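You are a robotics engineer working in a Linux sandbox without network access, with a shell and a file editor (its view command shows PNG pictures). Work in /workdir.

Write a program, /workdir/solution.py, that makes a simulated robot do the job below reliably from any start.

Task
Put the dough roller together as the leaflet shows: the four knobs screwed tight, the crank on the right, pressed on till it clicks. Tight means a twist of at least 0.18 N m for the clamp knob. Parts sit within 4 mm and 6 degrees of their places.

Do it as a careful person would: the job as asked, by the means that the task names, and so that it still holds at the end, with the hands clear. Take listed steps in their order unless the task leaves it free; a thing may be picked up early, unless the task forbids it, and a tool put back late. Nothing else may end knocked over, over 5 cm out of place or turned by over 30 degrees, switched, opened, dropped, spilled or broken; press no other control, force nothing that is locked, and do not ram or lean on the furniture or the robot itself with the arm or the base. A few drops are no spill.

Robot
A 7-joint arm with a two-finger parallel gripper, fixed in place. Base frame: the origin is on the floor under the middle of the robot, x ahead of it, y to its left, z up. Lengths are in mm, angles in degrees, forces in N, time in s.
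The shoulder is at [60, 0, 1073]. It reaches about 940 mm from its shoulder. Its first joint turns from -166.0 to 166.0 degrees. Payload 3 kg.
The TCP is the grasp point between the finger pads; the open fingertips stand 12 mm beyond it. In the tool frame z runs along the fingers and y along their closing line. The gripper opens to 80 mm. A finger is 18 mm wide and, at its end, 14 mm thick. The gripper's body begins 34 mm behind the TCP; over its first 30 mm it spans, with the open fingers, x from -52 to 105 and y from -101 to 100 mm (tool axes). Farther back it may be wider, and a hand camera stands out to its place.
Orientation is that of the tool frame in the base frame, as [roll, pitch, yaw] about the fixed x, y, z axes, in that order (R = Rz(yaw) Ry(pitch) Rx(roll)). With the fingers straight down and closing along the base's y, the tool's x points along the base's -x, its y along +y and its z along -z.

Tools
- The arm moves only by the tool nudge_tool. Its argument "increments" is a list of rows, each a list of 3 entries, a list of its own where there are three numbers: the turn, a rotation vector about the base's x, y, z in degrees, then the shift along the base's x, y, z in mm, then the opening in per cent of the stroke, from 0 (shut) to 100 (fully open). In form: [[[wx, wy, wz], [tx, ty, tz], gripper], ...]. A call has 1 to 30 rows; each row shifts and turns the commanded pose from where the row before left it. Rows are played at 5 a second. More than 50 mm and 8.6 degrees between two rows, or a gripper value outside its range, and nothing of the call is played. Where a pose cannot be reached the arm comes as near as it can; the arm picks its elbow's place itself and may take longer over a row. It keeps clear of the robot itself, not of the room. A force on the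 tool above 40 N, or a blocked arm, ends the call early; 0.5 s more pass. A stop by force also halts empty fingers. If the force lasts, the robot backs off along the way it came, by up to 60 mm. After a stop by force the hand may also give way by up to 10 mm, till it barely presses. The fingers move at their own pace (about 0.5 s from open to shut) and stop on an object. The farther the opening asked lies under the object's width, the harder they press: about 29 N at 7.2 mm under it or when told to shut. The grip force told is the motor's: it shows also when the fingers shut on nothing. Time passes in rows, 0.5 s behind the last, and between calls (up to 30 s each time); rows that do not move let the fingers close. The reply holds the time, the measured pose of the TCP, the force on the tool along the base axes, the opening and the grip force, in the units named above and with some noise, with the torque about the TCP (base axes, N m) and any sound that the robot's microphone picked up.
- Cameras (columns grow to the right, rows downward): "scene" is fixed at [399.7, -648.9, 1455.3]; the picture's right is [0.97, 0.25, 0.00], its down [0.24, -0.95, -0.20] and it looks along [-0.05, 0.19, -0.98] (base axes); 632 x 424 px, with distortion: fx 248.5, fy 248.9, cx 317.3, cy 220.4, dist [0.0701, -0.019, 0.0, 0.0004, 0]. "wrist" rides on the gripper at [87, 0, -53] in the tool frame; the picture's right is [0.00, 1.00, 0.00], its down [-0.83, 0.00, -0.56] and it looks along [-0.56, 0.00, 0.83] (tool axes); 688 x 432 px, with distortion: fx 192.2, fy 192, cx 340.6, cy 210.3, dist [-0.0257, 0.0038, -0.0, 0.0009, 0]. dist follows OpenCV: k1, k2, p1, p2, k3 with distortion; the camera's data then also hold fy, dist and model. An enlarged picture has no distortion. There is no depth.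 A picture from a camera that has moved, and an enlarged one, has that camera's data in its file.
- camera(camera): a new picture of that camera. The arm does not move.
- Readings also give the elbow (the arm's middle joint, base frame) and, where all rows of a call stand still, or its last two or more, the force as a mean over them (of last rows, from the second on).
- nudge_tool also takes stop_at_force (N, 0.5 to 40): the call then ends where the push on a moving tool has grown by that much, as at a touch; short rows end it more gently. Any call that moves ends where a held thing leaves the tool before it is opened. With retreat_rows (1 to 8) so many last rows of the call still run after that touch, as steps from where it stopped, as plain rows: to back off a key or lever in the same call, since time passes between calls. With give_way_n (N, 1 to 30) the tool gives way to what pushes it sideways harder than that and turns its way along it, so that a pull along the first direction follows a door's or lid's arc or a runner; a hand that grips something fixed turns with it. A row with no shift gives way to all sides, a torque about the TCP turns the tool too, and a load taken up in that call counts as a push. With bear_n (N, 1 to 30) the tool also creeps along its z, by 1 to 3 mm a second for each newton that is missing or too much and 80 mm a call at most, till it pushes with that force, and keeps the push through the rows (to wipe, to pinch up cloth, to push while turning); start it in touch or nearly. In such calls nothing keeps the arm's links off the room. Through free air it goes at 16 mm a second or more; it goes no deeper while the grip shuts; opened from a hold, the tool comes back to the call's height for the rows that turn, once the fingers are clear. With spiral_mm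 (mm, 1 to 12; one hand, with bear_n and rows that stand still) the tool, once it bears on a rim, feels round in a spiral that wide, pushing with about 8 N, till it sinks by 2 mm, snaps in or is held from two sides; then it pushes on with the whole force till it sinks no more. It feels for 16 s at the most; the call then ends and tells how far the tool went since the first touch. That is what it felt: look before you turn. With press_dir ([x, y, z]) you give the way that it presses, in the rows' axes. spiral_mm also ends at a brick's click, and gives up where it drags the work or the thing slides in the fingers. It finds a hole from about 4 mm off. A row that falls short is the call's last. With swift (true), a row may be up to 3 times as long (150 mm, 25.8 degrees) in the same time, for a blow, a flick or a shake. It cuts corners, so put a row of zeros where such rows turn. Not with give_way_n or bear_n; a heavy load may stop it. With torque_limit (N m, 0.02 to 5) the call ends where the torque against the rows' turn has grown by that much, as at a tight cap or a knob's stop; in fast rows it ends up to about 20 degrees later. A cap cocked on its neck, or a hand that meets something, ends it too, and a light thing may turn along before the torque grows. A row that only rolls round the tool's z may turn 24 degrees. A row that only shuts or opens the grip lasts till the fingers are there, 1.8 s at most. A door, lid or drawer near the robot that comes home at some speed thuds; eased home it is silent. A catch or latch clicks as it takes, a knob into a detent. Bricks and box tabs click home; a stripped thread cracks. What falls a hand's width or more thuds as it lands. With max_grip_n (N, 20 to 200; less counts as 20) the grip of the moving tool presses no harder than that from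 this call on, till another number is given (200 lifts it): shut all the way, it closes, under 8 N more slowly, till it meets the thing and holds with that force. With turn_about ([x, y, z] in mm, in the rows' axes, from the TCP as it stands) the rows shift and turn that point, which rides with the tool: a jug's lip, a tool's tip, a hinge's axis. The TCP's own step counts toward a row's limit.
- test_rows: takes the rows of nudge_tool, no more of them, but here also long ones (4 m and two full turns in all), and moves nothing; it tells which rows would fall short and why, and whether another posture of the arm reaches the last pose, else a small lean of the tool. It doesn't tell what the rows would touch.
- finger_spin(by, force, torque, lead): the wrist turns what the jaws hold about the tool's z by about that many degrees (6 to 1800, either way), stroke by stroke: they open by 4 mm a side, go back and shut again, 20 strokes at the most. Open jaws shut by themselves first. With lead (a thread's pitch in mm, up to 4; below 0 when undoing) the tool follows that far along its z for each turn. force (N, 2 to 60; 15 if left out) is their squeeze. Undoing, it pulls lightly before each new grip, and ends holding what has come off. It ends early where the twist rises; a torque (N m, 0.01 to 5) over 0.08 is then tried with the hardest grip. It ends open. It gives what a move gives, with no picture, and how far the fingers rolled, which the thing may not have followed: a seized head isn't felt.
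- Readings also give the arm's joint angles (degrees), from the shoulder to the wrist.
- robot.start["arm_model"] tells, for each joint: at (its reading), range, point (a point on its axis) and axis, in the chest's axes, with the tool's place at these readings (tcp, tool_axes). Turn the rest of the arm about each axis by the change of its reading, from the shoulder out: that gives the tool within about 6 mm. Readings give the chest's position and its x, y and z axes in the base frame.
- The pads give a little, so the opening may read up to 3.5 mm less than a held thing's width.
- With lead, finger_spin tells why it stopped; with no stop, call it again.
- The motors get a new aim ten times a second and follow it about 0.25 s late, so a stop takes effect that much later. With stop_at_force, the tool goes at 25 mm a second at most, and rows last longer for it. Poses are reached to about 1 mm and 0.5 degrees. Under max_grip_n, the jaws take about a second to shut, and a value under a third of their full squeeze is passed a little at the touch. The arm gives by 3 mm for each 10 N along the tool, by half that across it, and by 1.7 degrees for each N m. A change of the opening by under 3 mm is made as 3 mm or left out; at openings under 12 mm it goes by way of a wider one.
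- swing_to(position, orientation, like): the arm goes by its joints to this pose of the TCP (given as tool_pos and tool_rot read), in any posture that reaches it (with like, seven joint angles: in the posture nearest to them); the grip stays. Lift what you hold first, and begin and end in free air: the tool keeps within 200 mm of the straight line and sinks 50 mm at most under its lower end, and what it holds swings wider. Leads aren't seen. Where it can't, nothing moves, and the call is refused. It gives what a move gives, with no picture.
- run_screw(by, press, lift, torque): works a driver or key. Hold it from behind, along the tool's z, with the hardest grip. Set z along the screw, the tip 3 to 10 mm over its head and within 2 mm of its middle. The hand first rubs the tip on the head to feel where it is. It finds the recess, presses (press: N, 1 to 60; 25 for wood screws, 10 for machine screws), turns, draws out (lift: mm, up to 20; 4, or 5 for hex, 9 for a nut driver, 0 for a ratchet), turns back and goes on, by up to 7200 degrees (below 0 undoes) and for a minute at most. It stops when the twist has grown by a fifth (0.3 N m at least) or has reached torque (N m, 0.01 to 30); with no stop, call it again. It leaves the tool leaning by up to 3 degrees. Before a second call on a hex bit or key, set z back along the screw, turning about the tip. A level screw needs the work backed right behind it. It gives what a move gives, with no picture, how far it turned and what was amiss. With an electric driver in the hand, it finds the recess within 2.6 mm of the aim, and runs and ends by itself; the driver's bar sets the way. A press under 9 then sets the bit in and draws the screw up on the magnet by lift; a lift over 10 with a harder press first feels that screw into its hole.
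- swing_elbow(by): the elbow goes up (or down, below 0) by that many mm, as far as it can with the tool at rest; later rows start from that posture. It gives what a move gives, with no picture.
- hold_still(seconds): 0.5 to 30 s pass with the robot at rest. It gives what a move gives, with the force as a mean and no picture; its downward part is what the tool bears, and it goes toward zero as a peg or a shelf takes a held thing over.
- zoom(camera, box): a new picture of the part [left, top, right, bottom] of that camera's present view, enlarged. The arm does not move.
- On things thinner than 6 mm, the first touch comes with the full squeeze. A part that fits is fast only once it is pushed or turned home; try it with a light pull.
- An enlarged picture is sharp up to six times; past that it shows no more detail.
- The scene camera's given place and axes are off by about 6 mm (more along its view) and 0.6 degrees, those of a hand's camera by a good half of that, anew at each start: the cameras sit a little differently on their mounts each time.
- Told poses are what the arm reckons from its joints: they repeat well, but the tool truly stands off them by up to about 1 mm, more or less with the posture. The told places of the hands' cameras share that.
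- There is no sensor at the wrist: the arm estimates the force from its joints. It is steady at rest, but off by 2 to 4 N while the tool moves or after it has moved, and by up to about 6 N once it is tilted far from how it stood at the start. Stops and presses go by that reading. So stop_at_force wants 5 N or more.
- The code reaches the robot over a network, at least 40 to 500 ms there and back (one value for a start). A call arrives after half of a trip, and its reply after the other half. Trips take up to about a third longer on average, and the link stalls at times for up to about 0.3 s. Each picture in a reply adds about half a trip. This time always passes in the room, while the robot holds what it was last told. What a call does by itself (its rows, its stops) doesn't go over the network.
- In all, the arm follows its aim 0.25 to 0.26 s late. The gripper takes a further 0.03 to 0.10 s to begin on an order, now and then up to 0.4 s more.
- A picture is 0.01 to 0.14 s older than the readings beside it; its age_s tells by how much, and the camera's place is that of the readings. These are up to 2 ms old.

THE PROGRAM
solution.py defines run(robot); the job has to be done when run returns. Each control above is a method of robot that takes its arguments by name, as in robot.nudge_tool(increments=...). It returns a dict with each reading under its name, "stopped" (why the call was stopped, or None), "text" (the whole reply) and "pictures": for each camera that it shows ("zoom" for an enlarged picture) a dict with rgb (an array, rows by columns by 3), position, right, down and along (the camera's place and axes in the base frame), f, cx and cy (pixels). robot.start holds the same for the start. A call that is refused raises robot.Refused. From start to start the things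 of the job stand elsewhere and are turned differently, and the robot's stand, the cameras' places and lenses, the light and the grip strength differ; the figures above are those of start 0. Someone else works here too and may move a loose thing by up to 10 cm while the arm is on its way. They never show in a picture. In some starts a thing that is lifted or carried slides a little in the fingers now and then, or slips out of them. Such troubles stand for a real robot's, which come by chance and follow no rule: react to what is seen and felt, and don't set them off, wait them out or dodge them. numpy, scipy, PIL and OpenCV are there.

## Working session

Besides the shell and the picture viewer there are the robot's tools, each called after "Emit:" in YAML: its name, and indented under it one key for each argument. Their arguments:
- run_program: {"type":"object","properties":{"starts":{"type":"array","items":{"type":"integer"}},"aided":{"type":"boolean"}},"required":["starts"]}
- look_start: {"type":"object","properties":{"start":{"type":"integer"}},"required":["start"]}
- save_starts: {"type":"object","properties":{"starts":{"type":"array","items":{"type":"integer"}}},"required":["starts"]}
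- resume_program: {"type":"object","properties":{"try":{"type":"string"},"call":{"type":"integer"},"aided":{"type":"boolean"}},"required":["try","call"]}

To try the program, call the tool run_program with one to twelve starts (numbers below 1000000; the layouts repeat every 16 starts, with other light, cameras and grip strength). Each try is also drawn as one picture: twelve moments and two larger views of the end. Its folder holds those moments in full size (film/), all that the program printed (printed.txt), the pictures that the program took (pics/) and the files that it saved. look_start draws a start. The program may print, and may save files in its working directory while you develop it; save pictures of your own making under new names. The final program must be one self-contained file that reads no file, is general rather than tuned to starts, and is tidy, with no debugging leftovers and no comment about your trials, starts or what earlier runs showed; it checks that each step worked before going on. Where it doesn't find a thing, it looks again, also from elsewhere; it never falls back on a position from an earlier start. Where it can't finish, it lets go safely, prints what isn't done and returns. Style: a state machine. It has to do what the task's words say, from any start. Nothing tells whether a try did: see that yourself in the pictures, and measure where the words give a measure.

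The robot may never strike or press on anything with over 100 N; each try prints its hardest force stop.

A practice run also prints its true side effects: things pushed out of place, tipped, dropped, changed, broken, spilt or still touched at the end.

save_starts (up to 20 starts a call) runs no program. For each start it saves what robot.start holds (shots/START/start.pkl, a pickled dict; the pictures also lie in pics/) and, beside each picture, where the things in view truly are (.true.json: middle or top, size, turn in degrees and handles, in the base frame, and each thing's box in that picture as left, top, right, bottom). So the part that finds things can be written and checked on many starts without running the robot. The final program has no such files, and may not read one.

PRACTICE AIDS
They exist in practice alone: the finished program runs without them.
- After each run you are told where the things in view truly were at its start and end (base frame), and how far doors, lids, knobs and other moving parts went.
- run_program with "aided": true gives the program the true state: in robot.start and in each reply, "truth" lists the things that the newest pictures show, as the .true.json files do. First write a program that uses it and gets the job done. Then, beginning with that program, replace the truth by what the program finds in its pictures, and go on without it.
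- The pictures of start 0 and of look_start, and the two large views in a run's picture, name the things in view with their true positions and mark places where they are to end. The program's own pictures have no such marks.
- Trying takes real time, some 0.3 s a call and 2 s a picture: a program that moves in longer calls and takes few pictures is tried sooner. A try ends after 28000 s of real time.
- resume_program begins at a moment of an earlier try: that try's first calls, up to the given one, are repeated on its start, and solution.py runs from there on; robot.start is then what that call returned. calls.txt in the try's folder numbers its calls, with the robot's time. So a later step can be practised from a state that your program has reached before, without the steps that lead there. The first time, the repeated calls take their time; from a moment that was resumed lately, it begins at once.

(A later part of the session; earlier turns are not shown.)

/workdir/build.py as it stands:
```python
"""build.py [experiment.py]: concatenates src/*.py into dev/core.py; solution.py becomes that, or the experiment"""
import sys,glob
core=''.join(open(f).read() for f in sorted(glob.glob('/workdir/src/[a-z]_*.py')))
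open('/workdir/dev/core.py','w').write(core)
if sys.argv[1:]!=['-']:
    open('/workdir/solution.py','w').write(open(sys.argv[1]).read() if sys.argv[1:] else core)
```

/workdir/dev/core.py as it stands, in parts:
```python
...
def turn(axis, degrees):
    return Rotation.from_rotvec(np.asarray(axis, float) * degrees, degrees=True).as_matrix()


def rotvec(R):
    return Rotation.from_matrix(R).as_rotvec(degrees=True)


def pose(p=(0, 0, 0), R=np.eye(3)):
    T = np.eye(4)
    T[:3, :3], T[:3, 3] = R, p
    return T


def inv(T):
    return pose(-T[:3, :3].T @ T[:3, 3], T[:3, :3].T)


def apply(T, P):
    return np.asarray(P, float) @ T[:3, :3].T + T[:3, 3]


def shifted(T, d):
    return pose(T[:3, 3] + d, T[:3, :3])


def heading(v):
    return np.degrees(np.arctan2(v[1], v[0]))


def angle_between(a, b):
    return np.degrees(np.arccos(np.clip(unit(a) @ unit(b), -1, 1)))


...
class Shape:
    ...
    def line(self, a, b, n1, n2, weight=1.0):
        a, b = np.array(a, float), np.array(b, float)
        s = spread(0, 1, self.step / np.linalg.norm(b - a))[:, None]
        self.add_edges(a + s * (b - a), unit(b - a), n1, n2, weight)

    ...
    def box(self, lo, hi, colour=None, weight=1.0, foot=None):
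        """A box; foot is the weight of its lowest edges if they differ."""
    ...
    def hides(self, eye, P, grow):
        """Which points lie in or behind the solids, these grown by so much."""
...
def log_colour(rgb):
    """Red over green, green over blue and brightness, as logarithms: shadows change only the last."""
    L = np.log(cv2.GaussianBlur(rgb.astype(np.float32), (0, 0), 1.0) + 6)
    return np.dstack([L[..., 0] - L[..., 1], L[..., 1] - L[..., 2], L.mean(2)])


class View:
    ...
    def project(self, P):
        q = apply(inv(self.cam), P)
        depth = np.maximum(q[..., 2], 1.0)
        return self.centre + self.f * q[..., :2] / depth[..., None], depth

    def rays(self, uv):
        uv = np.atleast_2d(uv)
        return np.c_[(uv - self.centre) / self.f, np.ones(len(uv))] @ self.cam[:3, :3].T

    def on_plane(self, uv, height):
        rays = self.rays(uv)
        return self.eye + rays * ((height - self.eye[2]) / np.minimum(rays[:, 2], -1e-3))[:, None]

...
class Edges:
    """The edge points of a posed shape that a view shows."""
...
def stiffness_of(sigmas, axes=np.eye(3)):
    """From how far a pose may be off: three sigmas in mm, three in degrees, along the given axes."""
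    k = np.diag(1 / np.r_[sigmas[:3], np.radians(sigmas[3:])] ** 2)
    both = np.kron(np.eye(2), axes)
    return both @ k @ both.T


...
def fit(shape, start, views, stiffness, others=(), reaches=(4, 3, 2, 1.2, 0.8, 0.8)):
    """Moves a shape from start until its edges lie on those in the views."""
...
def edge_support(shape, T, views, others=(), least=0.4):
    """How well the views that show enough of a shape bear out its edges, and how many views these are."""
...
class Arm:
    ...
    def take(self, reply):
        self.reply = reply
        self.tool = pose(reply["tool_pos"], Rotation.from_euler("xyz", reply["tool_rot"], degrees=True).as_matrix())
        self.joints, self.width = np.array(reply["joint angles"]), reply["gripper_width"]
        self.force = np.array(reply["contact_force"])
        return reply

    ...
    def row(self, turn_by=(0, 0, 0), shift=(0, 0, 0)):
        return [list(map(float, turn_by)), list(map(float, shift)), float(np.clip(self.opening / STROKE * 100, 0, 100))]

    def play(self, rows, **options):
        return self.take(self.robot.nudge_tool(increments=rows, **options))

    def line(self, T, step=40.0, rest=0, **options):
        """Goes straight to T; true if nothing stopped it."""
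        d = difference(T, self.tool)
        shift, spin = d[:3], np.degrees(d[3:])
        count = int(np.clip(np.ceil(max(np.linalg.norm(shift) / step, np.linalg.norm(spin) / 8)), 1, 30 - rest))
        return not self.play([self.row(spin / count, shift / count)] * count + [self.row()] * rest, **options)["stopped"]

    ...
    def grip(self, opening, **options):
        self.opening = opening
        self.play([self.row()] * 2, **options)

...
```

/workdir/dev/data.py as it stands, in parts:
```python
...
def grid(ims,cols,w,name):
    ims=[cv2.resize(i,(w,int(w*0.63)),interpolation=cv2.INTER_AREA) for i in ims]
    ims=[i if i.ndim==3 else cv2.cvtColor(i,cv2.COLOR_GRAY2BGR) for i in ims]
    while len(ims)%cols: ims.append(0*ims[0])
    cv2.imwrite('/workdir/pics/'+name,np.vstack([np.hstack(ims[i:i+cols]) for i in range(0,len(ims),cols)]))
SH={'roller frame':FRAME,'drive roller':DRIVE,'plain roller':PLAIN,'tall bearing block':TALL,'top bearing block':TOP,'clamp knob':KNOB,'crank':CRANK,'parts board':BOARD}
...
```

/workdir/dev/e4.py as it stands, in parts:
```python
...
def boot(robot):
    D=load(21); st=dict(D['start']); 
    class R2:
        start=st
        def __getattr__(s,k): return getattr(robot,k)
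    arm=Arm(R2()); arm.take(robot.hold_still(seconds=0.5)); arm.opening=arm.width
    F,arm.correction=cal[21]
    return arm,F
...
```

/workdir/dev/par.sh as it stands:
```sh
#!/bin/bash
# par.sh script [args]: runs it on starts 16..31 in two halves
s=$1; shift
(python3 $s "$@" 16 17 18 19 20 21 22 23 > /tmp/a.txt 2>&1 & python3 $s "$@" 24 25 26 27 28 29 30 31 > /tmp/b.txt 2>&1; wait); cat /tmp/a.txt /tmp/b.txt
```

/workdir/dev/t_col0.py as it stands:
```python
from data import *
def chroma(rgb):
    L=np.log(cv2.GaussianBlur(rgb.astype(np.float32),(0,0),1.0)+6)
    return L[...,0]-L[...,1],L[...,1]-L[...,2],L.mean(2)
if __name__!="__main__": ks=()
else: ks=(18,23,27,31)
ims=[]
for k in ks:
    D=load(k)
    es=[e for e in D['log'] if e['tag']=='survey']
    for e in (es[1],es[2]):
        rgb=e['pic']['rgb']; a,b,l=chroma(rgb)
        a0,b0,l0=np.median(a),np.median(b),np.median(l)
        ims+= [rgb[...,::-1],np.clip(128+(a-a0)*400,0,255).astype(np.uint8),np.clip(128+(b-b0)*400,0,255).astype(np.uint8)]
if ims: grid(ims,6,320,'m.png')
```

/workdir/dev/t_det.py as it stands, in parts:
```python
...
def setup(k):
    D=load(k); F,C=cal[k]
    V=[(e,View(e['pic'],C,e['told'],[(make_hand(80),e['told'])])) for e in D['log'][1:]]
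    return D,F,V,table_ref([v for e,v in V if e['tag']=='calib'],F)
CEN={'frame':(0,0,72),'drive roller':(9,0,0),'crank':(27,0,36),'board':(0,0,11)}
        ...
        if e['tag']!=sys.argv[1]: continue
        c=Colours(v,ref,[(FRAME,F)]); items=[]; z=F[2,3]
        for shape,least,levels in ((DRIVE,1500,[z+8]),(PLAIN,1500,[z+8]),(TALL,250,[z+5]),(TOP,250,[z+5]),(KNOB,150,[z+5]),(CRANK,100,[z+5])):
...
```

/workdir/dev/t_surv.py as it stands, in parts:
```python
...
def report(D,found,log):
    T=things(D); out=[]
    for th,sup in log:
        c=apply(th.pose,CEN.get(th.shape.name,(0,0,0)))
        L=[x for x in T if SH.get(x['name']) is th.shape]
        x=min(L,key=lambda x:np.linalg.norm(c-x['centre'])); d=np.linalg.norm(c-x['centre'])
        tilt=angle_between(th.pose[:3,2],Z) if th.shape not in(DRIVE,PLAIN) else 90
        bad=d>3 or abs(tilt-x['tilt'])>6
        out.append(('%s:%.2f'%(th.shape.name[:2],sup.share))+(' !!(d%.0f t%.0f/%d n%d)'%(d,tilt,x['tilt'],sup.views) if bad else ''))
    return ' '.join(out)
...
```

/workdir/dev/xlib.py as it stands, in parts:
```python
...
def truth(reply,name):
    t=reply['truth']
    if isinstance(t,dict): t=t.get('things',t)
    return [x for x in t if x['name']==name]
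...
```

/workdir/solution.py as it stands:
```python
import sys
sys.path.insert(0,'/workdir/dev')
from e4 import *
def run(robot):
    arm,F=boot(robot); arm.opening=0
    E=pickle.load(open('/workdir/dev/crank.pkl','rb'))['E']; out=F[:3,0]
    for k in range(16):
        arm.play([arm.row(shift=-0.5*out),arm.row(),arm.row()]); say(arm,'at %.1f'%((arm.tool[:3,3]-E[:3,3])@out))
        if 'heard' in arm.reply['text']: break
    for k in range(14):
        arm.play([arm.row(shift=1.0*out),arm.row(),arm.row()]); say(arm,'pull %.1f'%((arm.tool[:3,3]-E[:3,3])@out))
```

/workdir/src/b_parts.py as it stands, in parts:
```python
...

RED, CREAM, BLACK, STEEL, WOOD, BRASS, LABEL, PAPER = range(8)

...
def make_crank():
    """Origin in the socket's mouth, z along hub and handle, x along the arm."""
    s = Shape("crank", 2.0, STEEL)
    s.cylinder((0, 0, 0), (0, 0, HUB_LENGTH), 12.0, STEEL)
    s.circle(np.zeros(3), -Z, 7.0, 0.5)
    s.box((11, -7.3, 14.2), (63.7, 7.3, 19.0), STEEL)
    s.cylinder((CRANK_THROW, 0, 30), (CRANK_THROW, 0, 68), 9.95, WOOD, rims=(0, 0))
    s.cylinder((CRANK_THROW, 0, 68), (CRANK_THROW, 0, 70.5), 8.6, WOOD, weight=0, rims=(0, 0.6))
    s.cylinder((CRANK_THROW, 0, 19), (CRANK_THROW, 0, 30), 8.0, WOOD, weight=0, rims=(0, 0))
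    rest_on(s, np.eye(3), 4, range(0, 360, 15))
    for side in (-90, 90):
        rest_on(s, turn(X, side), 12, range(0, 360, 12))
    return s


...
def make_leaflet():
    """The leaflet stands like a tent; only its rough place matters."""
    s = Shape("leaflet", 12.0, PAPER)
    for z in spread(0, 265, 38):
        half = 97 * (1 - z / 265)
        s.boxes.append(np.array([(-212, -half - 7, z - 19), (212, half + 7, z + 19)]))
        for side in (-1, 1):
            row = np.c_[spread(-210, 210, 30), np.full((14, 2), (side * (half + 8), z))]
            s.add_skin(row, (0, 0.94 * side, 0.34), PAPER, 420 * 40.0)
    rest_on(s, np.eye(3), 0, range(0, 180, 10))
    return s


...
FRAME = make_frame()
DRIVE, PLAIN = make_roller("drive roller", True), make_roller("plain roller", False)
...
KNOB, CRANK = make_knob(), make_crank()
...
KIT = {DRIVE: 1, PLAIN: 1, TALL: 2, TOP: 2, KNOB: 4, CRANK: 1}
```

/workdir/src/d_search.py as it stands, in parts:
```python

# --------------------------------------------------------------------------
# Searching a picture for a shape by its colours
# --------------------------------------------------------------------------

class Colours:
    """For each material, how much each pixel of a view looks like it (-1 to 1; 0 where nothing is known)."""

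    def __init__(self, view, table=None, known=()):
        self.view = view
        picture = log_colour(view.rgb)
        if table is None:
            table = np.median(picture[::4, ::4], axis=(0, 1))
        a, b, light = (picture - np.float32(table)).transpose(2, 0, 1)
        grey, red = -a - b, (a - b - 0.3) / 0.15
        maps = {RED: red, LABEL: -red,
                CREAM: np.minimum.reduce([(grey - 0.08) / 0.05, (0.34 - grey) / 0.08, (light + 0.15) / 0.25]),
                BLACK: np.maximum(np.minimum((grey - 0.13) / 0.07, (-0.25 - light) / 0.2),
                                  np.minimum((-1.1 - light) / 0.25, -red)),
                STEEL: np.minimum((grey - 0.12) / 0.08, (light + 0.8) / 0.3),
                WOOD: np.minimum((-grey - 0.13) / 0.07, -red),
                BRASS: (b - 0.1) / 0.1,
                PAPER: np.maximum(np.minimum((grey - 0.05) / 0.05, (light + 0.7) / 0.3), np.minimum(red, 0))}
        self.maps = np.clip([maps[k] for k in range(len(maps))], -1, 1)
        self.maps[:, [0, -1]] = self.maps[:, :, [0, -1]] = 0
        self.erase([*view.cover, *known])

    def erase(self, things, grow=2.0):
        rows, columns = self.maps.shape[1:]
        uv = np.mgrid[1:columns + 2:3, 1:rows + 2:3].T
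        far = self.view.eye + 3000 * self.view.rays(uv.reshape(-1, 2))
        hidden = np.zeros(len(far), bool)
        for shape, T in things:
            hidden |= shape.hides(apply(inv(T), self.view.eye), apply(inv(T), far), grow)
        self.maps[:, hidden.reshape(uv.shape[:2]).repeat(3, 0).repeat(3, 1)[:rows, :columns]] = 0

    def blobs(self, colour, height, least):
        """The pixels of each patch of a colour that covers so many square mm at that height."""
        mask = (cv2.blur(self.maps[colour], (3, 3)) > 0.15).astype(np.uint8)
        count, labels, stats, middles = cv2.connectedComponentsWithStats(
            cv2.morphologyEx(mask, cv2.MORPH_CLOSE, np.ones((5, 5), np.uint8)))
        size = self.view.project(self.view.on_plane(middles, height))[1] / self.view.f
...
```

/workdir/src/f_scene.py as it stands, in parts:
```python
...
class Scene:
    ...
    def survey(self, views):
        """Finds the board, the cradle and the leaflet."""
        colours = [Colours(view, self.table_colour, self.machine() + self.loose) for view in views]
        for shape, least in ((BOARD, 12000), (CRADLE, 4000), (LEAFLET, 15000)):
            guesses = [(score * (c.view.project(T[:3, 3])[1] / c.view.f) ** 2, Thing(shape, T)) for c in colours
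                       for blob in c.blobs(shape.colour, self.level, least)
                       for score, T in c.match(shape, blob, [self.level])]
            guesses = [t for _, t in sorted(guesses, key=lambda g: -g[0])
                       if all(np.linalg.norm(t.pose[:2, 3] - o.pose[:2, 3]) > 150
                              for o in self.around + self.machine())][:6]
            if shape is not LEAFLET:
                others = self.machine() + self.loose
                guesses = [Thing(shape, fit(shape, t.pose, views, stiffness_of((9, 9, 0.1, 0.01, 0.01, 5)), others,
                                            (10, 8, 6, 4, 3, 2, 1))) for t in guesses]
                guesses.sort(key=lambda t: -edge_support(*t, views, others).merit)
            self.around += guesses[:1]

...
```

Emit:
resume_program:
  try: "017_start21"
  call: 212
  aided: true

```text
start 21: the program ran to its end; ended at 440 s after 25 calls; force stops 0; side effects: wj crank is still touched; picture: runs/018_start21/film.png
truly, at the start (base frame, mm): roller frame middle [620.0, -30.0, 812.0], turned -97.0 degrees; drive roller middle [595.0, 193.0, 768.0], turned -82.0 degrees; plain roller middle [574.0, 271.0, 768.0], turned -82.0 degrees; tall bearing block middle [697.0, -266.0, 769.0], turned -95.0 degrees; top bearing block middle [556.0, -296.0, 758.0], turned -82.0 degrees; tall bearing block middle [658.0, -377.0, 769.0], turned 33.0 degrees; top bearing block middle [618.0, -267.0, 758.0], turned -176.0 degrees; clamp knob middle [509.0, -350.0, 758.0], turned 3.0 degrees; clamp knob middle [515.0, -440.0, 758.0], turned -90.0 degrees; clamp knob middle [573.0, -386.0, 758.0], turned -90.0 degrees; clamp knob middle [625.0, -454.0, 758.0], turned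 33.0 degrees; crank middle [720.0, -443.0, 756.0], turned -121.0 degrees; parts board middle [610.0, -360.0, 751.0], turned -90.0 degrees
truly, at the end (base frame, mm): roller frame middle [620.0, -30.0, 812.0], turned -96.0 degrees; drive roller middle [619.0, -41.0, 815.0], turned 174.0 degrees; plain roller middle [620.0, -31.0, 857.0], turned -7.0 degrees; tall bearing block middle [630.0, 57.0, 836.0], turned -97.0 degrees; top bearing block middle [630.0, 57.0, 867.0], turned 83.0 degrees; tall bearing block middle [610.0, -118.0, 836.0], turned -97.0 degrees; top bearing block middle [610.0, -118.0, 867.0], turned 83.0 degrees; clamp knob middle [603.0, 60.0, 887.0], turned -7.0 degrees; clamp knob middle [514.0, -440.0, 758.0], turned -91.0 degrees; clamp knob middle [572.0, -386.0, 758.0], turned -90.0 degrees; clamp knob middle [625.0, -453.0, 758.0], turned 33.0 degrees; crank middle [630.0, -184.0, 814.0], turned -7.0 degrees; parts board middle [610.0, -359.0, 751.0], turned -90.0 degrees; leaflet middle [978.0, -88.0, 873.0], turned -90.0 degrees; roller cradle middle [590.0, 234.0, 747.0], turned -82.0 degrees
 M [0.02, -0.09, -0.02] w 18.7 32.4 stopped None
at 2.8 t 414.2 p [ 658.9 -183.2  816.2] F [-0.9, 0.0, -2.4] M [0.01, -0.1, -0.05] w 18.7 32.2 stopped None
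at 2.8 t 415.4 p [ 658.9 -183.2  816.2] F [-0.9, 0.0, -2.4] M [0.0, -0.08, -0.03] w 18.7 32.2 stopped None
at 1.9 t 416.7 p [ 659.5 -182.3  816.3] F [-0.6, -1.0, -2.4] M [0.0, -0.11, -0.02] w 18.7 32.2 stopped None
at 1.9 t 417.9 p [ 659.5 -182.3  816.3] F [-0.6, -0.9, -2.4] M [0.0, -0.09, -0.01] w 18.7 31.7 stopped None
at 0.6 t 419.1 p [ 659.7 -181.   816.2] F [-0.5, -2.4, -2.3] M [-0.02, -0.04, 0.01] w 18.7 32.3 stopped None
at 0.6 t 420.3 p [ 659.7 -181.   816.1] F [-0.6, -2.3, -2.5] M [-0.04, -0.03, 0.01] w 18.7 31.9 stopped None
at 0.6 t 421.7 p [ 659.7 -181.   816.1] F [-0.6, -2.2, -2.4] M [-0.02, -0.06, 0.03] w 18.7 31.7 stopped None
at -0.9 t 422.9 p [ 659.7 -179.5  816.4] F [-1.0, -0.9, -4.2] M [0.07, -0.16, -0.13] w 18.7 31.9 stopped None
    heard: snap
pull 0.3 t 424.1 p [ 659.2 -180.7  816.4] F [-0.3, 0.9, -2.9] M [0.12, -0.08, -0.09] w 18.7 32.1 stopped None
pull 0.5 t 425.4 p [ 659.9 -181.   816.4] F [-1.1, 1.1, -2.3] M [0.18, -0.06, -0.06] w 18.7 31.8 stopped None
pull 1.5 t 426.6 p [ 659.5 -181.9  816.7] F [-0.8, 2.2, -2.3] M [0.04, -0.08, -0.02] w 18.7 32.3 stopped None
pull 1.7 t 427.8 p [ 659.3 -182.1  816.7] F [-0.5, 3.1, -2.3] M [0.05, -0.1, -0.06] w 18.7 32.6 stopped None
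pull 1.7 t 429.0 p [ 659.3 -182.1  816.6] F [-1.7, 5.3, -2.0] M [-0.01, -0.07, -0.08] w 18.7 32.4 stopped None
pull 1.7 t 430.2 p [ 659.3 -182.1  816.6] F [-0.9, 7.6, -1.9] M [0.01, -0.07, -0.13] w 18.7 32.1 stopped None
pull 1.7 t 431.4 p [ 659.4 -182.1  816.5] F [-2.6, 9.4, -1.5] M [-0.01, -0.06, -0.14] w 18.7 32.2 stopped None
pull 1.8 t 432.6 p [ 659.4 -182.2  816.5] F [-1.8, 11.8, -1.3] M [0.0, -0.06, -0.13] w 18.7 31.9 stopped None
pull 1.8 t 433.8 p [ 659.4 -182.2  816.5] F [-1.8, 11.8, -1.4] M [-0.01, -0.03, -0.16] w 18.7 31.8 stopped None
pull 1.8 t 435.0 p [ 659.4 -182.2  816.5] F [-1.0, 14.1, -1.4] M [-0.01, -0.04, -0.12] w 18.7 31.9 stopped None
pull 1.8 t 436.2 p [ 659.4 -182.2  816.4] F [-2.6, 16.0, -0.9] M [-0.01, -0.06, -0.14] w 18.7 32.1 stopped None
pull 1.8 t 437.4 p [ 659.4 -182.2  816.4] F [-1.4, 18.1, -2.6] M [-0.05, -0.09, -0.14] w 18.7 32.1 stopped None
pull 12.2 t 438.6 p [ 658.2 -192.5  816.4] F [-1.4, -0.3, -2.3] M [0.04, -0.28, -0.17] w 18.7 32.1 stopped None
    heard: pop
pull 13.1 t 439.9 p [ 658.3 -193.5  816.4] F [-1.5, -0.6, -1.9] M [0.05, -0.32, -0.06] w 18.7 32.1 stopped None
```

```bash
cd /workdir && tail -9 runs/012_start21/calls.txt; cat dev/t_cal0.py; cat > dev/e8.py <<'EOF'
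import sys
sys.path.insert(0,'/workdir/dev')
from e4 import *
def run(robot):
    arm,F=boot(robot); arm.opening=0
    say(arm,'start')
    def pull(tag):
        z=arm.tool[2,3]
        arm.play([arm.row(shift=1.0*Z)]*4+[arm.row()]*2,stop_at_force=6); say(arm,tag+' pull %.1f'%(arm.tool[2,3]-z))
        arm.play([arm.row(shift=-1.0*Z)]*7,stop_at_force=6); say(arm,tag+' back')
    pull('0')
    for k in range(2):
        arm.play([arm.row(turn_by=-7.5*Z)]*6,bear_n=4); say(arm,'turned')
        pull(str(45*k+45))
EOF
python3 build.py dev/e8.py
```

```text
151 200.8 s nudge_tool
152 201.9 s nudge_tool
153 202.0 s zoom
154 203.7 s nudge_tool
155 265.2 s finger_spin
156 332.8 s finger_spin
157 333.6 s nudge_tool
158 334.4 s nudge_tool
159 334.5 s zoom
from data import *
from t_col0 import chroma
def redmap(v):
    a,b,l=chroma(v.rgb); a-=np.median(a)*0+0.12; b-=0.25
    return np.clip((a-b-0.35)/0.15,-1,1).astype(np.float32)
def coarse(v,F):
    m=redmap(v); eye=apply(inv(F),v.eye); S=FRAME.skin; S=S[(S[:,6]>=0)&(((eye-S[:,:3])*S[:,3:6]).sum(1)>0)]; S=S[~FRAME.hides(eye,S[:,:3],-0.5)]
    look=eye-S[:,:3]; w=(look*S[:,3:6]).sum(1)/np.linalg.norm(look,axis=1)*np.where(S[:,6]==RED,1,-0.3)
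    P=apply(F,S[:,:3]); best=(-1e9,)
    for d in itertools.product(np.arange(-15,16,3.),repeat=3):
        uv,z=v.project(P+v.cam[:3,:3]@d); s=(sample(m,uv[None])[0]*w/z**2).sum()
        if s>best[0]: best=(s,d)
    return -np.array(best[1])
out={}
for k in range(16,32):
    D=load(k); f=truth(D['start'],'roller frame')[0]
    F=pose((*f['centre'][:2],740),turn(Z,f['yaw']))
    V=[View(e['pic'],tool=e['told'],cover=[(make_hand(80),e['told'])]) for e in D['log'] if e['tag']=='calib']
    ds=np.array([coarse(v,F) for v in V])
    F2,C=calibrate(V,F,pose(np.median(ds,axis=0)))
    res=[difference(fit(FRAME,F2,[v],stiffness_of((5,5,5,.01,.01,2)),reaches=(2,1,1)),F2)[:3] for v in V]
    print(k,np.median(ds,axis=0),show(C),difference(F2,F)[:3],'%.2f'%np.degrees(difference(F2,F)[5]),'scatter',np.std(res,axis=0),np.array([edge_support(FRAME,F2,[v])[0] for v in V]))
    out[k]=(F2,C)
pickle.dump(out,open('/workdir/dev/cal.pkl','wb'))
```

Emit:
resume_program:
  try: "012_start21"
  call: 154
  aided: true

```text
start 21: the program ran to its end; ended at 217 s after 9 calls; force stops 0; side effects: wj knob0 is still touched; picture: runs/019_start21/film.png
truly, at the start (base frame, mm): roller frame middle [620.0, -30.0, 812.0], turned -97.0 degrees; drive roller middle [595.0, 193.0, 768.0], turned -82.0 degrees; plain roller middle [574.0, 271.0, 768.0], turned -82.0 degrees; tall bearing block middle [697.0, -266.0, 769.0], turned -95.0 degrees; top bearing block middle [556.0, -296.0, 758.0], turned -82.0 degrees; tall bearing block middle [658.0, -377.0, 769.0], turned 33.0 degrees; top bearing block middle [618.0, -267.0, 758.0], turned -176.0 degrees; clamp knob middle [509.0, -350.0, 758.0], turned 3.0 degrees; clamp knob middle [515.0, -440.0, 758.0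], turned -90.0 degrees; clamp knob middle [573.0, -386.0, 758.0], turned -90.0 degrees; clamp knob middle [625.0, -454.0, 758.0], turned 33.0 degrees; crank middle [720.0, -443.0, 756.0], turned -121.0 degrees; parts board middle [610.0, -360.0, 751.0], turned -90.0 degrees
truly, at the end (base frame, mm): roller frame middle [620.0, -30.0, 812.0], turned -97.0 degrees; drive roller middle [619.0, -40.0, 815.0], turned 173.0 degrees; plain roller middle [620.0, -31.0, 857.0], turned -6.0 degrees; tall bearing block middle [630.0, 57.0, 836.0], turned -97.0 degrees; top bearing block middle [630.0, 57.0, 867.0], turned 83.0 degrees; tall bearing block middle [611.0, -117.0, 836.0], turned -96.0 degrees; top bearing block middle [610.0, -118.0, 867.0], turned 84.0 degrees; clamp knob middle [603.0, 60.0, 893.0], turned -44.0 degrees; clamp knob middle [515.0, -440.0, 758.0], turned -90.0 degrees; clamp knob middle [573.0, -386.0, 758.0], turned -90.0 degrees; clamp knob middle [625.0, -454.0, 758.0], turned 33.0 degrees; crank middle [720.0, -443.0, 756.0], turned -121.0 degrees; roller cradle middle [590.0, 234.0, 747.0], turned -82.0 degrees; leaflet middle [978.0, -88.0, 873.0], turned -90.0 degrees; parts board middle [610.0, -360.0, 751.0], turned -90.0 degrees
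start t 204.8 p [603.5  61.  900.3] F [-0.6, 0.0, 0.4] M [-0.03, -0.12, 0.13] w 25.2 31.9 stopped None
0 pull 0.0 t 206.3 p [603.6  61.  900.3] F [-0.3, 0.0, -0.1] M [-0.06, -0.03, 0.16] w 25.2 31.9 stopped stopped in row 4: the force on the tool changed by as much as was asked; the commanded pose now lies on the row's line, as far along as the tool got
    stopped in row 4: the force on the tool changed by as much as was asked; the commanded pose now lies on the row's line, as far along as the tool got
0 back t 207.9 p [603.8  61.1 900.2] F [-0.1, -0.1, 0.7] M [-0.07, -0.01, 0.09] w 25.2 32.3 stopped stopped in row 5: the force on the tool changed by as much as was asked; the commanded pose now lies on the row's line, as far along as the tool got
    stopped in row 5: the force on the tool changed by as much as was asked; the commanded pose now lies on the row's line, as far along as the tool got
turned t 209.7 p [603.4  60.5 900.1] F [-2.0, -1.6, 5.3] M [0.02, -0.02, 0.07] w 25.2 32.3 stopped None
45 pull 0.0 t 211.5 p [603.5  60.5 900.1] F [-2.5, -2.5, -2.3] M [0.01, -0.09, 0.08] w 25.2 32.4 stopped None
45 back t 213.0 p [603.4  60.5 900.1] F [-0.3, -1.5, -0.9] M [0.03, -0.06, 0.06] w 25.2 32.6 stopped stopped in row 4: the force on the tool changed by as much as was asked; the commanded pose now lies on the row's line, as far along as the tool got
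    stopped in row 4: the force on the tool changed by as much as was asked; the commanded pose now lies on the row's line, as far along as the tool got
turned t 214.8 p [603.2  60.3 900.1] F [-5.1, -2.8, 3.6] M [0.12, -0.06, 0.01] w 25.2 32.4 stopped None
90 pull 0.0 t 215.8 p [603.2  60.3 900.1] F [-4.0, -2.8, -0.1] M [0.14, -0.15, 0.0] w 25.2 31.7 stopped stopped in row 2: the force on the tool changed by as much as was asked; the commanded pose now lies on the row's line, as far along as the tool got
    stopped in row 2: the force on the tool changed by as much as was asked; the commanded pose now lies on the row's line, as far along as the tool got
90 back t 217.3 p [603.2  60.3 900.1] F [-3.9, -2.8, 0.4] M [0.13, -0.09, -0.02] w 25.2 32.0 stopped stopped in row 4: the force on the tool changed by as much as was asked; the commanded pose now lies on the row's line, as far along as the tool got
    stopped in row 4: the force on the tool changed by as much as was asked; the commanded pose now lies on the row's line, as far along as the tool got
```

```bash
cd /workdir && cat > dev/e8.py <<'EOF'
import sys
sys.path.insert(0,'/workdir/dev')
from e4 import *
def run(robot):
    arm,F=boot(robot)
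    def s(tag):
        r=arm.reply; print(tag,'yaw %.1f'%heading(arm.tool[:3,0]),'z %.1f'%arm.tool[2,3],'Mz',r['wrist_torque'][2],'w',r['gripper_width'],r['grip_force'],[(round(x['yaw']),x['centre'][2]) for x in truth(r,'clamp knob') if x['centre'][2]>800] if 'truth' in r else '',[l for l in r['text'].split('\n') if 'heard' in l or 'rolled' in l],r['stopped'])
    print(arm.joints); arm.grip(0); s('gripped')
    for k in range(22):
        arm.play([arm.row(turn_by=-1.0*Z)]*(2 if k<10 else 6)+[arm.row()]*2); s('turn')
EOF
python3 build.py dev/e8.py
```

```text
(no output)
```

Emit:
resume_program:
  try: "012_start21"
  call: 156
  aided: true

```text
start 21: the program ran to its end; ended at 376 s after 24 calls; force stops 0; side effects: wj knob0 is still touched; picture: runs/020_start21/film.png
truly, at the start (base frame, mm): roller frame middle [620.0, -30.0, 812.0], turned -97.0 degrees; drive roller middle [595.0, 193.0, 768.0], turned -82.0 degrees; plain roller middle [574.0, 271.0, 768.0], turned -82.0 degrees; tall bearing block middle [697.0, -266.0, 769.0], turned -95.0 degrees; top bearing block middle [556.0, -296.0, 758.0], turned -82.0 degrees; tall bearing block middle [658.0, -377.0, 769.0], turned 33.0 degrees; top bearing block middle [618.0, -267.0, 758.0], turned -176.0 degrees; clamp knob middle [509.0, -350.0, 758.0], turned 3.0 degrees; clamp knob middle [515.0, -440.0, 758.0], turned -90.0 degrees; clamp knob middle [573.0, -386.0, 758.0], turned -90.0 degrees; clamp knob middle [625.0, -454.0, 758.0], turned 33.0 degrees; crank middle [720.0, -443.0, 756.0], turned -121.0 degrees; parts board middle [610.0, -360.0, 751.0], turned -90.0 degrees
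truly, at the end (base frame, mm): roller frame middle [620.0, -30.0, 812.0], turned -97.0 degrees; drive roller middle [619.0, -40.0, 815.0], turned 174.0 degrees; plain roller middle [620.0, -31.0, 857.0], turned -6.0 degrees; tall bearing block middle [630.0, 57.0, 836.0], turned -97.0 degrees; top bearing block middle [630.0, 57.0, 867.0], turned 82.0 degrees; tall bearing block middle [610.0, -117.0, 836.0], turned -96.0 degrees; top bearing block middle [610.0, -118.0, 867.0], turned 84.0 degrees; clamp knob middle [603.0, 60.0, 887.0], turned -29.0 degrees; clamp knob middle [515.0, -440.0, 758.0], turned -90.0 degrees; clamp knob middle [573.0, -386.0, 758.0], turned -90.0 degrees; clamp knob middle [625.0, -454.0, 758.0], turned 33.0 degrees; crank middle [720.0, -443.0, 756.0], turned -121.0 degrees; roller cradle middle [590.0, 234.0, 747.0], turned -82.0 degrees; leaflet middle [978.0, -88.0, 873.0], turned -90.0 degrees; parts board middle [610.0, -360.0, 751.0], turned -90.0 degrees
[  7.6  14.7  -1.2 128.    0.3  37.3  34.6]
gripped yaw 151.6 z 895.3 Mz 0.02 w 23.5 32.3 [(-7, 887.0)] [] None
turn yaw 149.8 z 895.3 Mz 0.29 w 23.5 32.4 [(-8, 887.0)] [] None
turn yaw 147.9 z 895.3 Mz 0.31 w 23.5 31.9 [(-10, 887.0)] [] None
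turn yaw 146.2 z 895.3 Mz 0.2 w 23.5 32.4 [(-11, 887.0)] [] None
turn yaw 144.1 z 895.3 Mz 0.31 w 23.5 32.1 [(-13, 887.0)] [] None
turn yaw 142.2 z 895.3 Mz 0.32 w 23.5 31.8 [(-14, 887.0)] [] None
turn yaw 140.2 z 895.3 Mz 0.26 w 23.5 32.0 [(-16, 887.0)] [] None
turn yaw 138.3 z 895.3 Mz 0.44 w 23.5 32.0 [(-17, 887.0)] [] None
turn yaw 136.3 z 895.3 Mz 0.47 w 23.5 31.5 [(-19, 887.0)] [] None
turn yaw 134.2 z 895.3 Mz 0.5 w 23.5 32.2 [(-21, 887.0)] [] None
turn yaw 132.4 z 895.3 Mz 0.49 w 23.8 31.7 [(-22, 887.0)] [] None
turn yaw 126.1 z 895.3 Mz 0.29 w 24.1 32.4 [(-24, 887.0)] [] None
turn yaw 119.9 z 895.3 Mz 0.15 w 24.8 32.1 [(-24, 887.0)] [] None
turn yaw 113.8 z 895.3 Mz 0.23 w 25.2 32.4 [(-25, 887.0)] [] None
turn yaw 108.0 z 895.3 Mz 0.19 w 25.2 31.5 [(-25, 887.0)] [] None
turn yaw 101.9 z 895.3 Mz 0.06 w 24.8 31.8 [(-25, 887.0)] [] None
turn yaw 95.6 z 895.3 Mz -0.05 w 24.1 32.2 [(-25, 887.0)] [] None
turn yaw 89.6 z 895.3 Mz 0.02 w 23.5 32.1 [(-25, 887.0)] [] None
turn yaw 84.3 z 895.2 Mz 0.53 w 23.5 31.9 [(-26, 887.0)] [] None
turn yaw 78.1 z 895.2 Mz 0.28 w 24.1 32.0 [(-28, 887.0)] [] None
turn yaw 72.0 z 895.2 Mz 0.3 w 24.8 31.9 [(-28, 887.0)] [] None
turn yaw 66.1 z 895.2 Mz 0.3 w 25.2 32.5 [(-29, 887.0)] [] None
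turn yaw 59.8 z 895.2 Mz 0.23 w 25.2 32.5 [(-29, 887.0)] [] None
```

```bash
cd /workdir && python3 - <<'EOF'
s=open('src/b_parts.py').read()
s=s.replace("RED, CREAM, BLACK, STEEL, WOOD, BRASS, LABEL, PAPER = range(8)","RED, CREAM, BLACK, STEEL, WOOD, BRASS, LABEL, PAPER, MIRROR, EDGE = range(10)")
s=s.replace("s.box((11, -7.3, 14.2), (63.7, 7.3, 19.0), STEEL)","s.box((11, -7.3, 14.2), (63.7, 7.3, 19.0), MIRROR)")
s=s.replace('''    s = Shape("leaflet", 12.0, PAPER)
''','''    s = Shape("leaflet", 12.0, PAPER)
    for side in (-1, 1):
        face = [(-210, 96 * side, 1), (210, 96 * side, 1), (210, 0, 265), (-210, 0, 265)]
        for k in range(4):
            s.line(face[k - 1], face[k], *[(0, 0.94 * side, 0.34)] * 2)
''')
open('src/b_parts.py','w').write(s)
open('src/d_search.py','w').write('''

# --------------------------------------------------------------------------
# Searching a picture for a shape by its colours and edges
# --------------------------------------------------------------------------

EDGE_BINS = 8


def material_maps(rgb, table):
    """How much each pixel looks like each material, judged against the table's colour."""
    picture = log_colour(rgb)
    if table is None:
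        table = np.median(picture[::4, ::4], axis=(0, 1))
    a, b, light = (picture - np.float32(table)).transpose(2, 0, 1)
    grey, red = -a - b, (a - b - 0.3) / 0.15
    steel = np.minimum((grey - 0.12) / 0.08, (light + 0.8) / 0.3)
    maps = {RED: red, LABEL: -red, STEEL: steel, MIRROR: np.clip(steel, -0.2, 1), BRASS: (b - 0.1) / 0.1,
            CREAM: np.minimum.reduce([(grey - 0.08) / 0.05, (0.34 - grey) / 0.08, (light + 0.15) / 0.25]),
            BLACK: np.maximum(np.minimum((grey - 0.13) / 0.07, (-0.25 - light) / 0.2),
                              np.minimum((-1.1 - light) / 0.25, -red)),
            WOOD: np.minimum((-grey - 0.13) / 0.07, -red),
            PAPER: np.maximum(np.minimum((grey - 0.05) / 0.05, (light + 0.7) / 0.3), np.minimum(red, 0))}
    return [maps[k] for k in range(EDGE)]


def edge_maps(lab, slack):
    """For each direction, whether an edge runs across it within so many pixels."""
    gx, gy = (cv2.Sobel(lab, cv2.CV_32F, *d, scale=0.25) for d in ((1, 0), (0, 1)))
    xx, xy, yy = (cv2.blur((u * v).sum(2), (3, 3)) for u, v in ((gx, gx), (gx, gy), (gy, gy)))
    disc = cv2.getStructuringElement(cv2.MORPH_ELLIPSE, (2 * round(slack) + 1,) * 2)
    maps = []
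    for angle in np.arange(EDGE_BINS) * np.pi / EDGE_BINS:
        c, s = np.float32([np.cos(angle), np.sin(angle)])
        step = np.sqrt(np.maximum(c * c * xx + 2 * c * s * xy + s * s * yy, 0))
        strength = np.clip((step - 2) / 4, 0, 1) * (step * step > 0.85 * (xx + yy))
        maps.append(2 * cv2.GaussianBlur(cv2.dilate(strength, disc), (0, 0), slack / 2) - 0.9)
    return maps


class Clues:
    """What the pixels of a view speak for: maps from -1 to 1, with 0 where nothing is known."""

    def __init__(self, view, level, table=None, known=()):
        self.view = view
        ground = view.on_plane(np.array(view.rgb.shape[1::-1]) / 2, level)
        slack = np.clip(1.8 * view.f / view.project(ground)[1][0], 1.5, 8)
        self.maps = np.clip(material_maps(view.rgb, table) + edge_maps(view.lab, slack), -1, 1)
        self.maps[:, [0, -1]] = self.maps[:, :, [0, -1]] = 0
        self.erase([*view.cover, *known])

    def erase(self, things, grow=2.0):
        rows, columns = self.maps.shape[1:]
        uv = np.mgrid[1:columns + 2:3, 1:rows + 2:3].T
        far = self.view.eye + 3000 * self.view.rays(uv.reshape(-1, 2))
        hidden = np.zeros(len(far), bool)
        for shape, T in things:
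            hidden |= shape.hides(apply(inv(T), self.view.eye), apply(inv(T), far), grow)
        self.maps[:, hidden.reshape(uv.shape[:2]).repeat(3, 0).repeat(3, 1)[:rows, :columns]] = 0

    def blobs(self, colour, height, least):
        """The pixels in and just around each patch of a colour that covers so many square mm at that height."""
        mask = (cv2.blur(self.maps[colour], (3, 3)) > 0.15).astype(np.uint8)
        count, labels, stats, middles = cv2.connectedComponentsWithStats(
            cv2.morphologyEx(mask, cv2.MORPH_CLOSE, np.ones((5, 5), np.uint8)))
        size = self.view.project(self.view.on_plane(middles, height))[1] / self.view.f
        return [np.argwhere(cv2.dilate(np.uint8(labels == k), np.ones((1 + 2 * int(4 / size[k]),) * 2)))[:, ::-1]
                for k in range(1, count)
                if stats[k, cv2.CC_STAT_AREA] > max(20, least / size[k] ** 2) and 80 < size[k] * self.view.f < 2000]

    def paint(self, shape, T):
        """The skin that tells a shape's colour: pixels, materials and areas. Pale sides mirror the table."""
        eye, S = apply(inv(T), self.view.eye), shape.skin
        look = eye - S[:, :3]
        weight = S[:, 7] * (look * S[:, 3:6]).sum(1) / np.linalg.norm(look, axis=1)
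        pale = np.isin(S[:, 6], (CREAM, STEEL, MIRROR))
        weight[pale] *= np.clip(2.5 * S[pale, 3:6] @ T[2, :3] - 0.8, 0, 1)
        keep = np.flatnonzero((weight > 0) & (S[:, 6] >= 0))
        keep = keep[~shape.hides(eye, S[keep, :3], -0.5)]
        uv, depth = self.view.project(apply(T, S[keep, :3]))
        return uv, S[keep, 6].astype(int), weight[keep] * (self.view.f / depth) ** 2

    def draw(self, shape, T):
        """The same for its edges, each as a band."""
        e = Edges(self.view, shape, T)
        bins = np.rint(heading(e.normal.T) * EDGE_BINS / 180).astype(int) % EDGE_BINS
        return e.uv, EDGE + bins, 3.0 * shape.step * e.weight / e.mm ** 2

    def read(self, uv, layers):
        rows, columns = self.maps.shape[1:]
        uv = np.rint(uv).astype(np.int32)
        at = np.clip(uv[..., 1], 0, rows - 1) * columns + np.clip(uv[..., 0], 0, columns - 1)
        return self.maps.take(at + layers * rows * columns)

    def likeness(self, shape, T):
        """How well the colours bear out a pose: the mean over the skin in view, and the share that is in view."""
        uv, colours, area = self.paint(shape, T)
        value = self.read(uv, colours)
        seen = area @ (value != 0) + 1e-6
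        return area @ value / seen, seen / (area.sum() + 1e-3)

    def slide(self, shape, T, pixels):
        """Moves a pose on its level till its main colour centres on the best of the pixels: score, pose, pixel."""
        def carried(T, start, end):
            a, b = self.view.on_plane([start, end], T[2, 3] + 10)
            return shifted(T, b - a)

        T = carried(T, self.view.project(T[:3, 3] + 10 * Z)[0], pixels.mean(0))
        uv, layers, area = map(np.concatenate, zip(self.paint(shape, T), self.draw(shape, T)))
        main = area * (layers == shape.colour)
        if not main.sum():
            return -np.inf, T, pixels[0]
        anchor = main @ uv / main.sum()
        scores = self.read(np.float32(uv - anchor) + np.float32(pixels[:, None]), layers) @ area
        best = pixels[scores.argmax()]
        return scores.max(), carried(T, anchor, best), best

    def match(self, shape, blob, levels):
        """The likely poses of a shape in a blob, up to two for each way in which it can lie; the best first."""
        step = max(2, int(np.sqrt(len(blob) / 150)))
        pixels = blob[(blob % step == 0).all(1)]
        if not len(pixels):
            return []
        near = np.mgrid[-3:4, -3:4].reshape(2, -1).T * step / 3
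        spot = self.view.on_plane(pixels.mean(0), np.mean(levels))[0]
        rise = (levels[1] - levels[0]) / 3 if len(levels) > 1 else 0
        rough = []
        for R, height, yaws in shape.rests:
            tried = sorted((self.slide(shape, pose((*spot[:2], level + height), turn(Z, yaw) @ R), pixels)
                            for yaw in yaws for level in levels), key=lambda t: -t[0])
            other = [t for t in tried if np.linalg.norm(rotvec(t[1][:3, :3] @ tried[0][1][:3, :3].T)) > 70]
            rough += [(*t, len(yaws)) for t in tried[:1] + other[:1 if max(yaws) > 180 else 0]]
        enough = max(1e-6, 0.45 * max(t[0] for t in rough))
        found = [max((self.slide(shape, pose(T[:3, 3] + dz * Z, turn(Z, yaw) @ T[:3, :3]), pixel + near)
                      for yaw in (0, -3, 3, -6, 6)[:count] for dz in {-rise, 0, rise}), key=lambda t: t[0])
                 for score, T, pixel, count in rough if score > enough]
        return [t[:2] for t in sorted(found, key=lambda t: -t[0])]
''')
s=open('src/f_scene.py').read()
s=s.replace("Colours(view, self.table_colour","Clues(view, self.level, self.table_colour")
open('src/f_scene.py','w').write(s)
s=open('dev/t_det.py').read()
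s=s.replace("Colours(v,ref,[(FRAME,F)])","Clues(v,740,ref,[(FRAME,F)])")
open('dev/t_det.py','w').write(s)
EOF
python3 build.py -; cd dev; cat > t_near.py <<'EOF'
from t_det import *
for k in map(int,sys.argv[1:]):
    D,F,V,ref=setup(k); out=[]
    for e,v in V:
        if e['tag']!='near': continue
        t=e['truth']; t=t.get('things',t) if isinstance(t,dict) else t
        mid=v.on_plane(np.array([344,216]),760)[0]
        x=min([x for x in t if x['name'] in SH and SH[x['name']] in KIT],key=lambda x:np.linalg.norm(mid-x['centre'])); shape=SH[x['name']]
        t0=time.time(); c=Clues(v,740,ref,[(FRAME,F)]); G=[]
        for blob in c.blobs(shape.colour,760,1200 if shape in(DRIVE,PLAIN) else 60):
            for s,T in c.match(shape,blob,[F[2,3]+5]):
                l=c.likeness(shape,T)
                T=fit(shape,T,[v],stiffness_of((5,5,4,6,6,8))); sup=edge_support(shape,T,[v])
                d=np.linalg.norm(apply(T,CEN.get(shape.name,(0,0,0)))-x['centre'])
                G.append((sup.merit,sup.share,l[0],d,angle_between(T[:3,2],Z)))
        G.sort(reverse=True); good=[g for g in G if g[3]<6]; bad=[g for g in G if g[3]>=6 and (shape in(CRANK,DRIVE,PLAIN) or g[3]<20)]
        o=shape.name[:2]+':'
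        if good: g=good[0]; o+='%.2f/%.1f'%(g[1],g[2])+(' d%.0f'%g[3] if g[3]>2.5 else '')+(' t%.0f/%d'%(g[4],x['tilt']) if abs(g[4]-x['tilt'])>5 and 'roller' not in shape.name else '')
        else: o+='NONE(t%d)'%x['tilt']
        if bad and (not good or bad[0][0]>0.6*good[0][0]): o+=' [bad %.2f/%.1f d%.0f]'%bad[0][1:4]
        out.append(o+(' %.0fs'%(time.time()-t0) if time.time()-t0>2.5 else ''))
    print(k,' '.join(out),flush=True)
EOF
time ./par.sh t_near.py
```

```text
16 pl:NONE(t90) [bad 0.51/0.7 d81] dr:NONE(t90) [bad 0.56/0.8 d82] ta:0.98/1.0 to:0.86/1.0 t180/0 ta:0.97/1.0 kn:0.62/0.9 to:0.98/0.9 cr:0.81/0.9 kn:0.62/0.9 kn:0.67/0.9 d3 kn:0.62/0.9
17 pl:0.49/0.8 d4 [bad 0.48/0.7 d81] dr:NONE(t90) [bad 0.64/0.7 d83] ta:0.93/1.0 ta:0.94/1.0 to:0.96/0.9 to:0.86/1.0 cr:0.76/0.6 d3 kn:0.67/0.8 kn:0.66/0.9 kn:0.65/0.9 kn:0.65/0.8
18 pl:0.58/0.8 d4 [bad 0.59/0.7 d81] dr:NONE(t90) [bad 0.62/0.6 d17] to:0.96/1.0 ta:0.95/0.0 to:0.88/1.0 kn:0.62/0.9 d3 ta:0.98/-0.3 cr:0.88/0.9 3s kn:0.65/0.8 kn:0.62/0.8 d4 kn:0.65/0.9
19 pl:0.74/0.8 dr:NONE(t90) [bad 0.59/0.7 d82] ta:0.96/1.0 to:0.91/1.0 ta:0.98/1.0 to:0.98/1.0 cr:0.71/0.9 kn:0.64/1.0 kn:0.67/0.8 kn:0.66/0.9 kn:0.67/0.9
20 pl:0.73/0.9 dr:NONE(t90) [bad 0.73/0.7 d8] to:0.94/1.0 ta:1.00/1.0 ta:0.99/1.0 to:0.94/1.0 cr:0.79/0.8 d3 kn:0.66/0.9 kn:0.70/0.9 kn:0.66/0.9 kn:0.66/1.0
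21 pl:NONE(t90) [bad 0.56/0.6 d82] dr:NONE(t90) [bad 0.59/0.8 d82] ta:0.97/1.0 to:0.99/0.9 to:0.96/1.0 ta:0.97/1.0 cr:0.82/0.9 kn:0.66/0.9 kn:0.66/0.9 kn:0.67/0.9 kn:0.66/0.8
22 pl:0.57/0.8 d4 dr:NONE(t90) [bad 0.62/0.8 d83] to:0.99/1.0 kn:0.67/0.9 ta:0.98/0.8 to:0.97/1.0 ta:0.98/1.0 cr:0.85/0.9 kn:0.65/0.9 kn:0.66/1.0 kn:0.69/0.9
23 pl:0.51/0.8 d6 dr:0.66/0.8 d5 [bad 0.62/0.8 d82] ta:0.88/1.0 ta:0.79/1.0 to:0.94/1.0 to:0.88/1.0 kn:0.64/0.9 kn:0.63/1.0 cr:0.48/0.5 d5 kn:0.62/0.8 d4 kn:0.67/0.9
24 pl:0.57/0.8 [bad 0.58/0.7 d81] dr:NONE(t90) [bad 0.54/0.8 d84] ta:0.93/1.0 ta:0.95/1.0 to:0.97/0.9 to:0.96/1.0 kn:0.66/0.9 cr:0.74/1.0 d3 kn:0.66/0.9 kn:0.67/0.9 kn:0.66/1.0
25 pl:NONE(t90) [bad 0.50/0.6 d83] dr:NONE(t90) [bad 0.54/0.6 d86] ta:0.98/1.0 to:0.97/1.0 to:0.95/1.0 ta:0.98/1.0 cr:0.72/0.9 kn:0.68/0.9 kn:0.63/0.9 kn:0.68/0.9 kn:0.62/0.8
26 pl:0.57/0.8 dr:0.64/0.7 d4 [bad 0.58/0.8 d82] ta:0.97/1.0 to:0.96/0.9 ta:0.98/1.0 to:0.84/1.0 kn:0.65/0.9 cr:0.84/0.9 kn:0.62/0.9 kn:0.66/0.8 d4 kn:0.64/1.0
27 pl:NONE(t90) [bad 0.44/0.5 d86] dr:NONE(t90) [bad 0.62/0.8 d83] to:0.98/1.0 ta:0.97/1.0 ta:0.98/1.0 to:0.99/0.9 kn:0.66/0.9 kn:0.62/0.9 cr:0.86/0.9 kn:0.63/0.9 kn:0.67/0.8 d4
28 pl:0.52/0.9 d5 dr:NONE(t90) [bad 0.69/0.9 d80] to:0.91/1.0 ta:0.85/1.0 to:0.94/1.0 kn:0.61/0.8 ta:0.95/1.0 kn:0.66/0.9 kn:0.65/0.9 cr:0.45/0.7 d3 t89/78 [bad 0.00/0.7 d122] kn:0.64/0.8 d4
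29 pl:NONE(t90) [bad 0.49/0.4 d21] dr:NONE(t90) [bad 0.63/0.7 d6] to:0.84/1.0 t180/0 ta:0.93/1.0 ta:0.97/1.0 kn:0.64/0.9 to:0.95/0.9 cr:0.68/0.8 d5 kn:0.69/0.9 kn:0.64/0.9 kn:0.59/0.8 d3
30 pl:0.81/0.8 [bad 0.74/0.7 d79] dr:0.80/0.8 [bad 0.71/0.8 d80] ta:0.97/1.0 to:0.98/1.0 to:0.98/0.9 ta:0.98/1.0 kn:0.65/0.9 cr:0.83/0.9 kn:0.65/0.9 kn:0.64/0.8 d3 kn:0.67/0.9
31 pl:0.63/0.8 dr:NONE(t90) [bad 0.67/0.9 d80] ta:0.92/1.0 to:0.99/1.0 ta:0.89/1.0 to:0.90/1.0 kn:0.66/0.9 cr:0.84/0.6 kn:0.67/0.9 kn:0.68/0.9 kn:0.65/0.9
real	1m7.158s
user	2m10.389s
sys	0m1.109s
```

```bash
cd /workdir/dev; cat > t1.py <<'EOF'
from t_det import *
ims=[]
for k,idx in ((16,0),(21,1),(25,0),(29,1),(16,3),(29,2)):
    D,F,V,ref=setup(k); e,v=[x for x in V if x[0]['tag']=='near'][idx]
    c=Clues(v,740,ref,[(FRAME,F)])
    ims.append(v.rgb[...,::-1]); 
    if idx<2: ims.append(np.uint8(127+127*c.maps[STEEL]))
grid(ims,4,440,'m.png')
EOF
python3 t1.py
```

```text
(no output)
```

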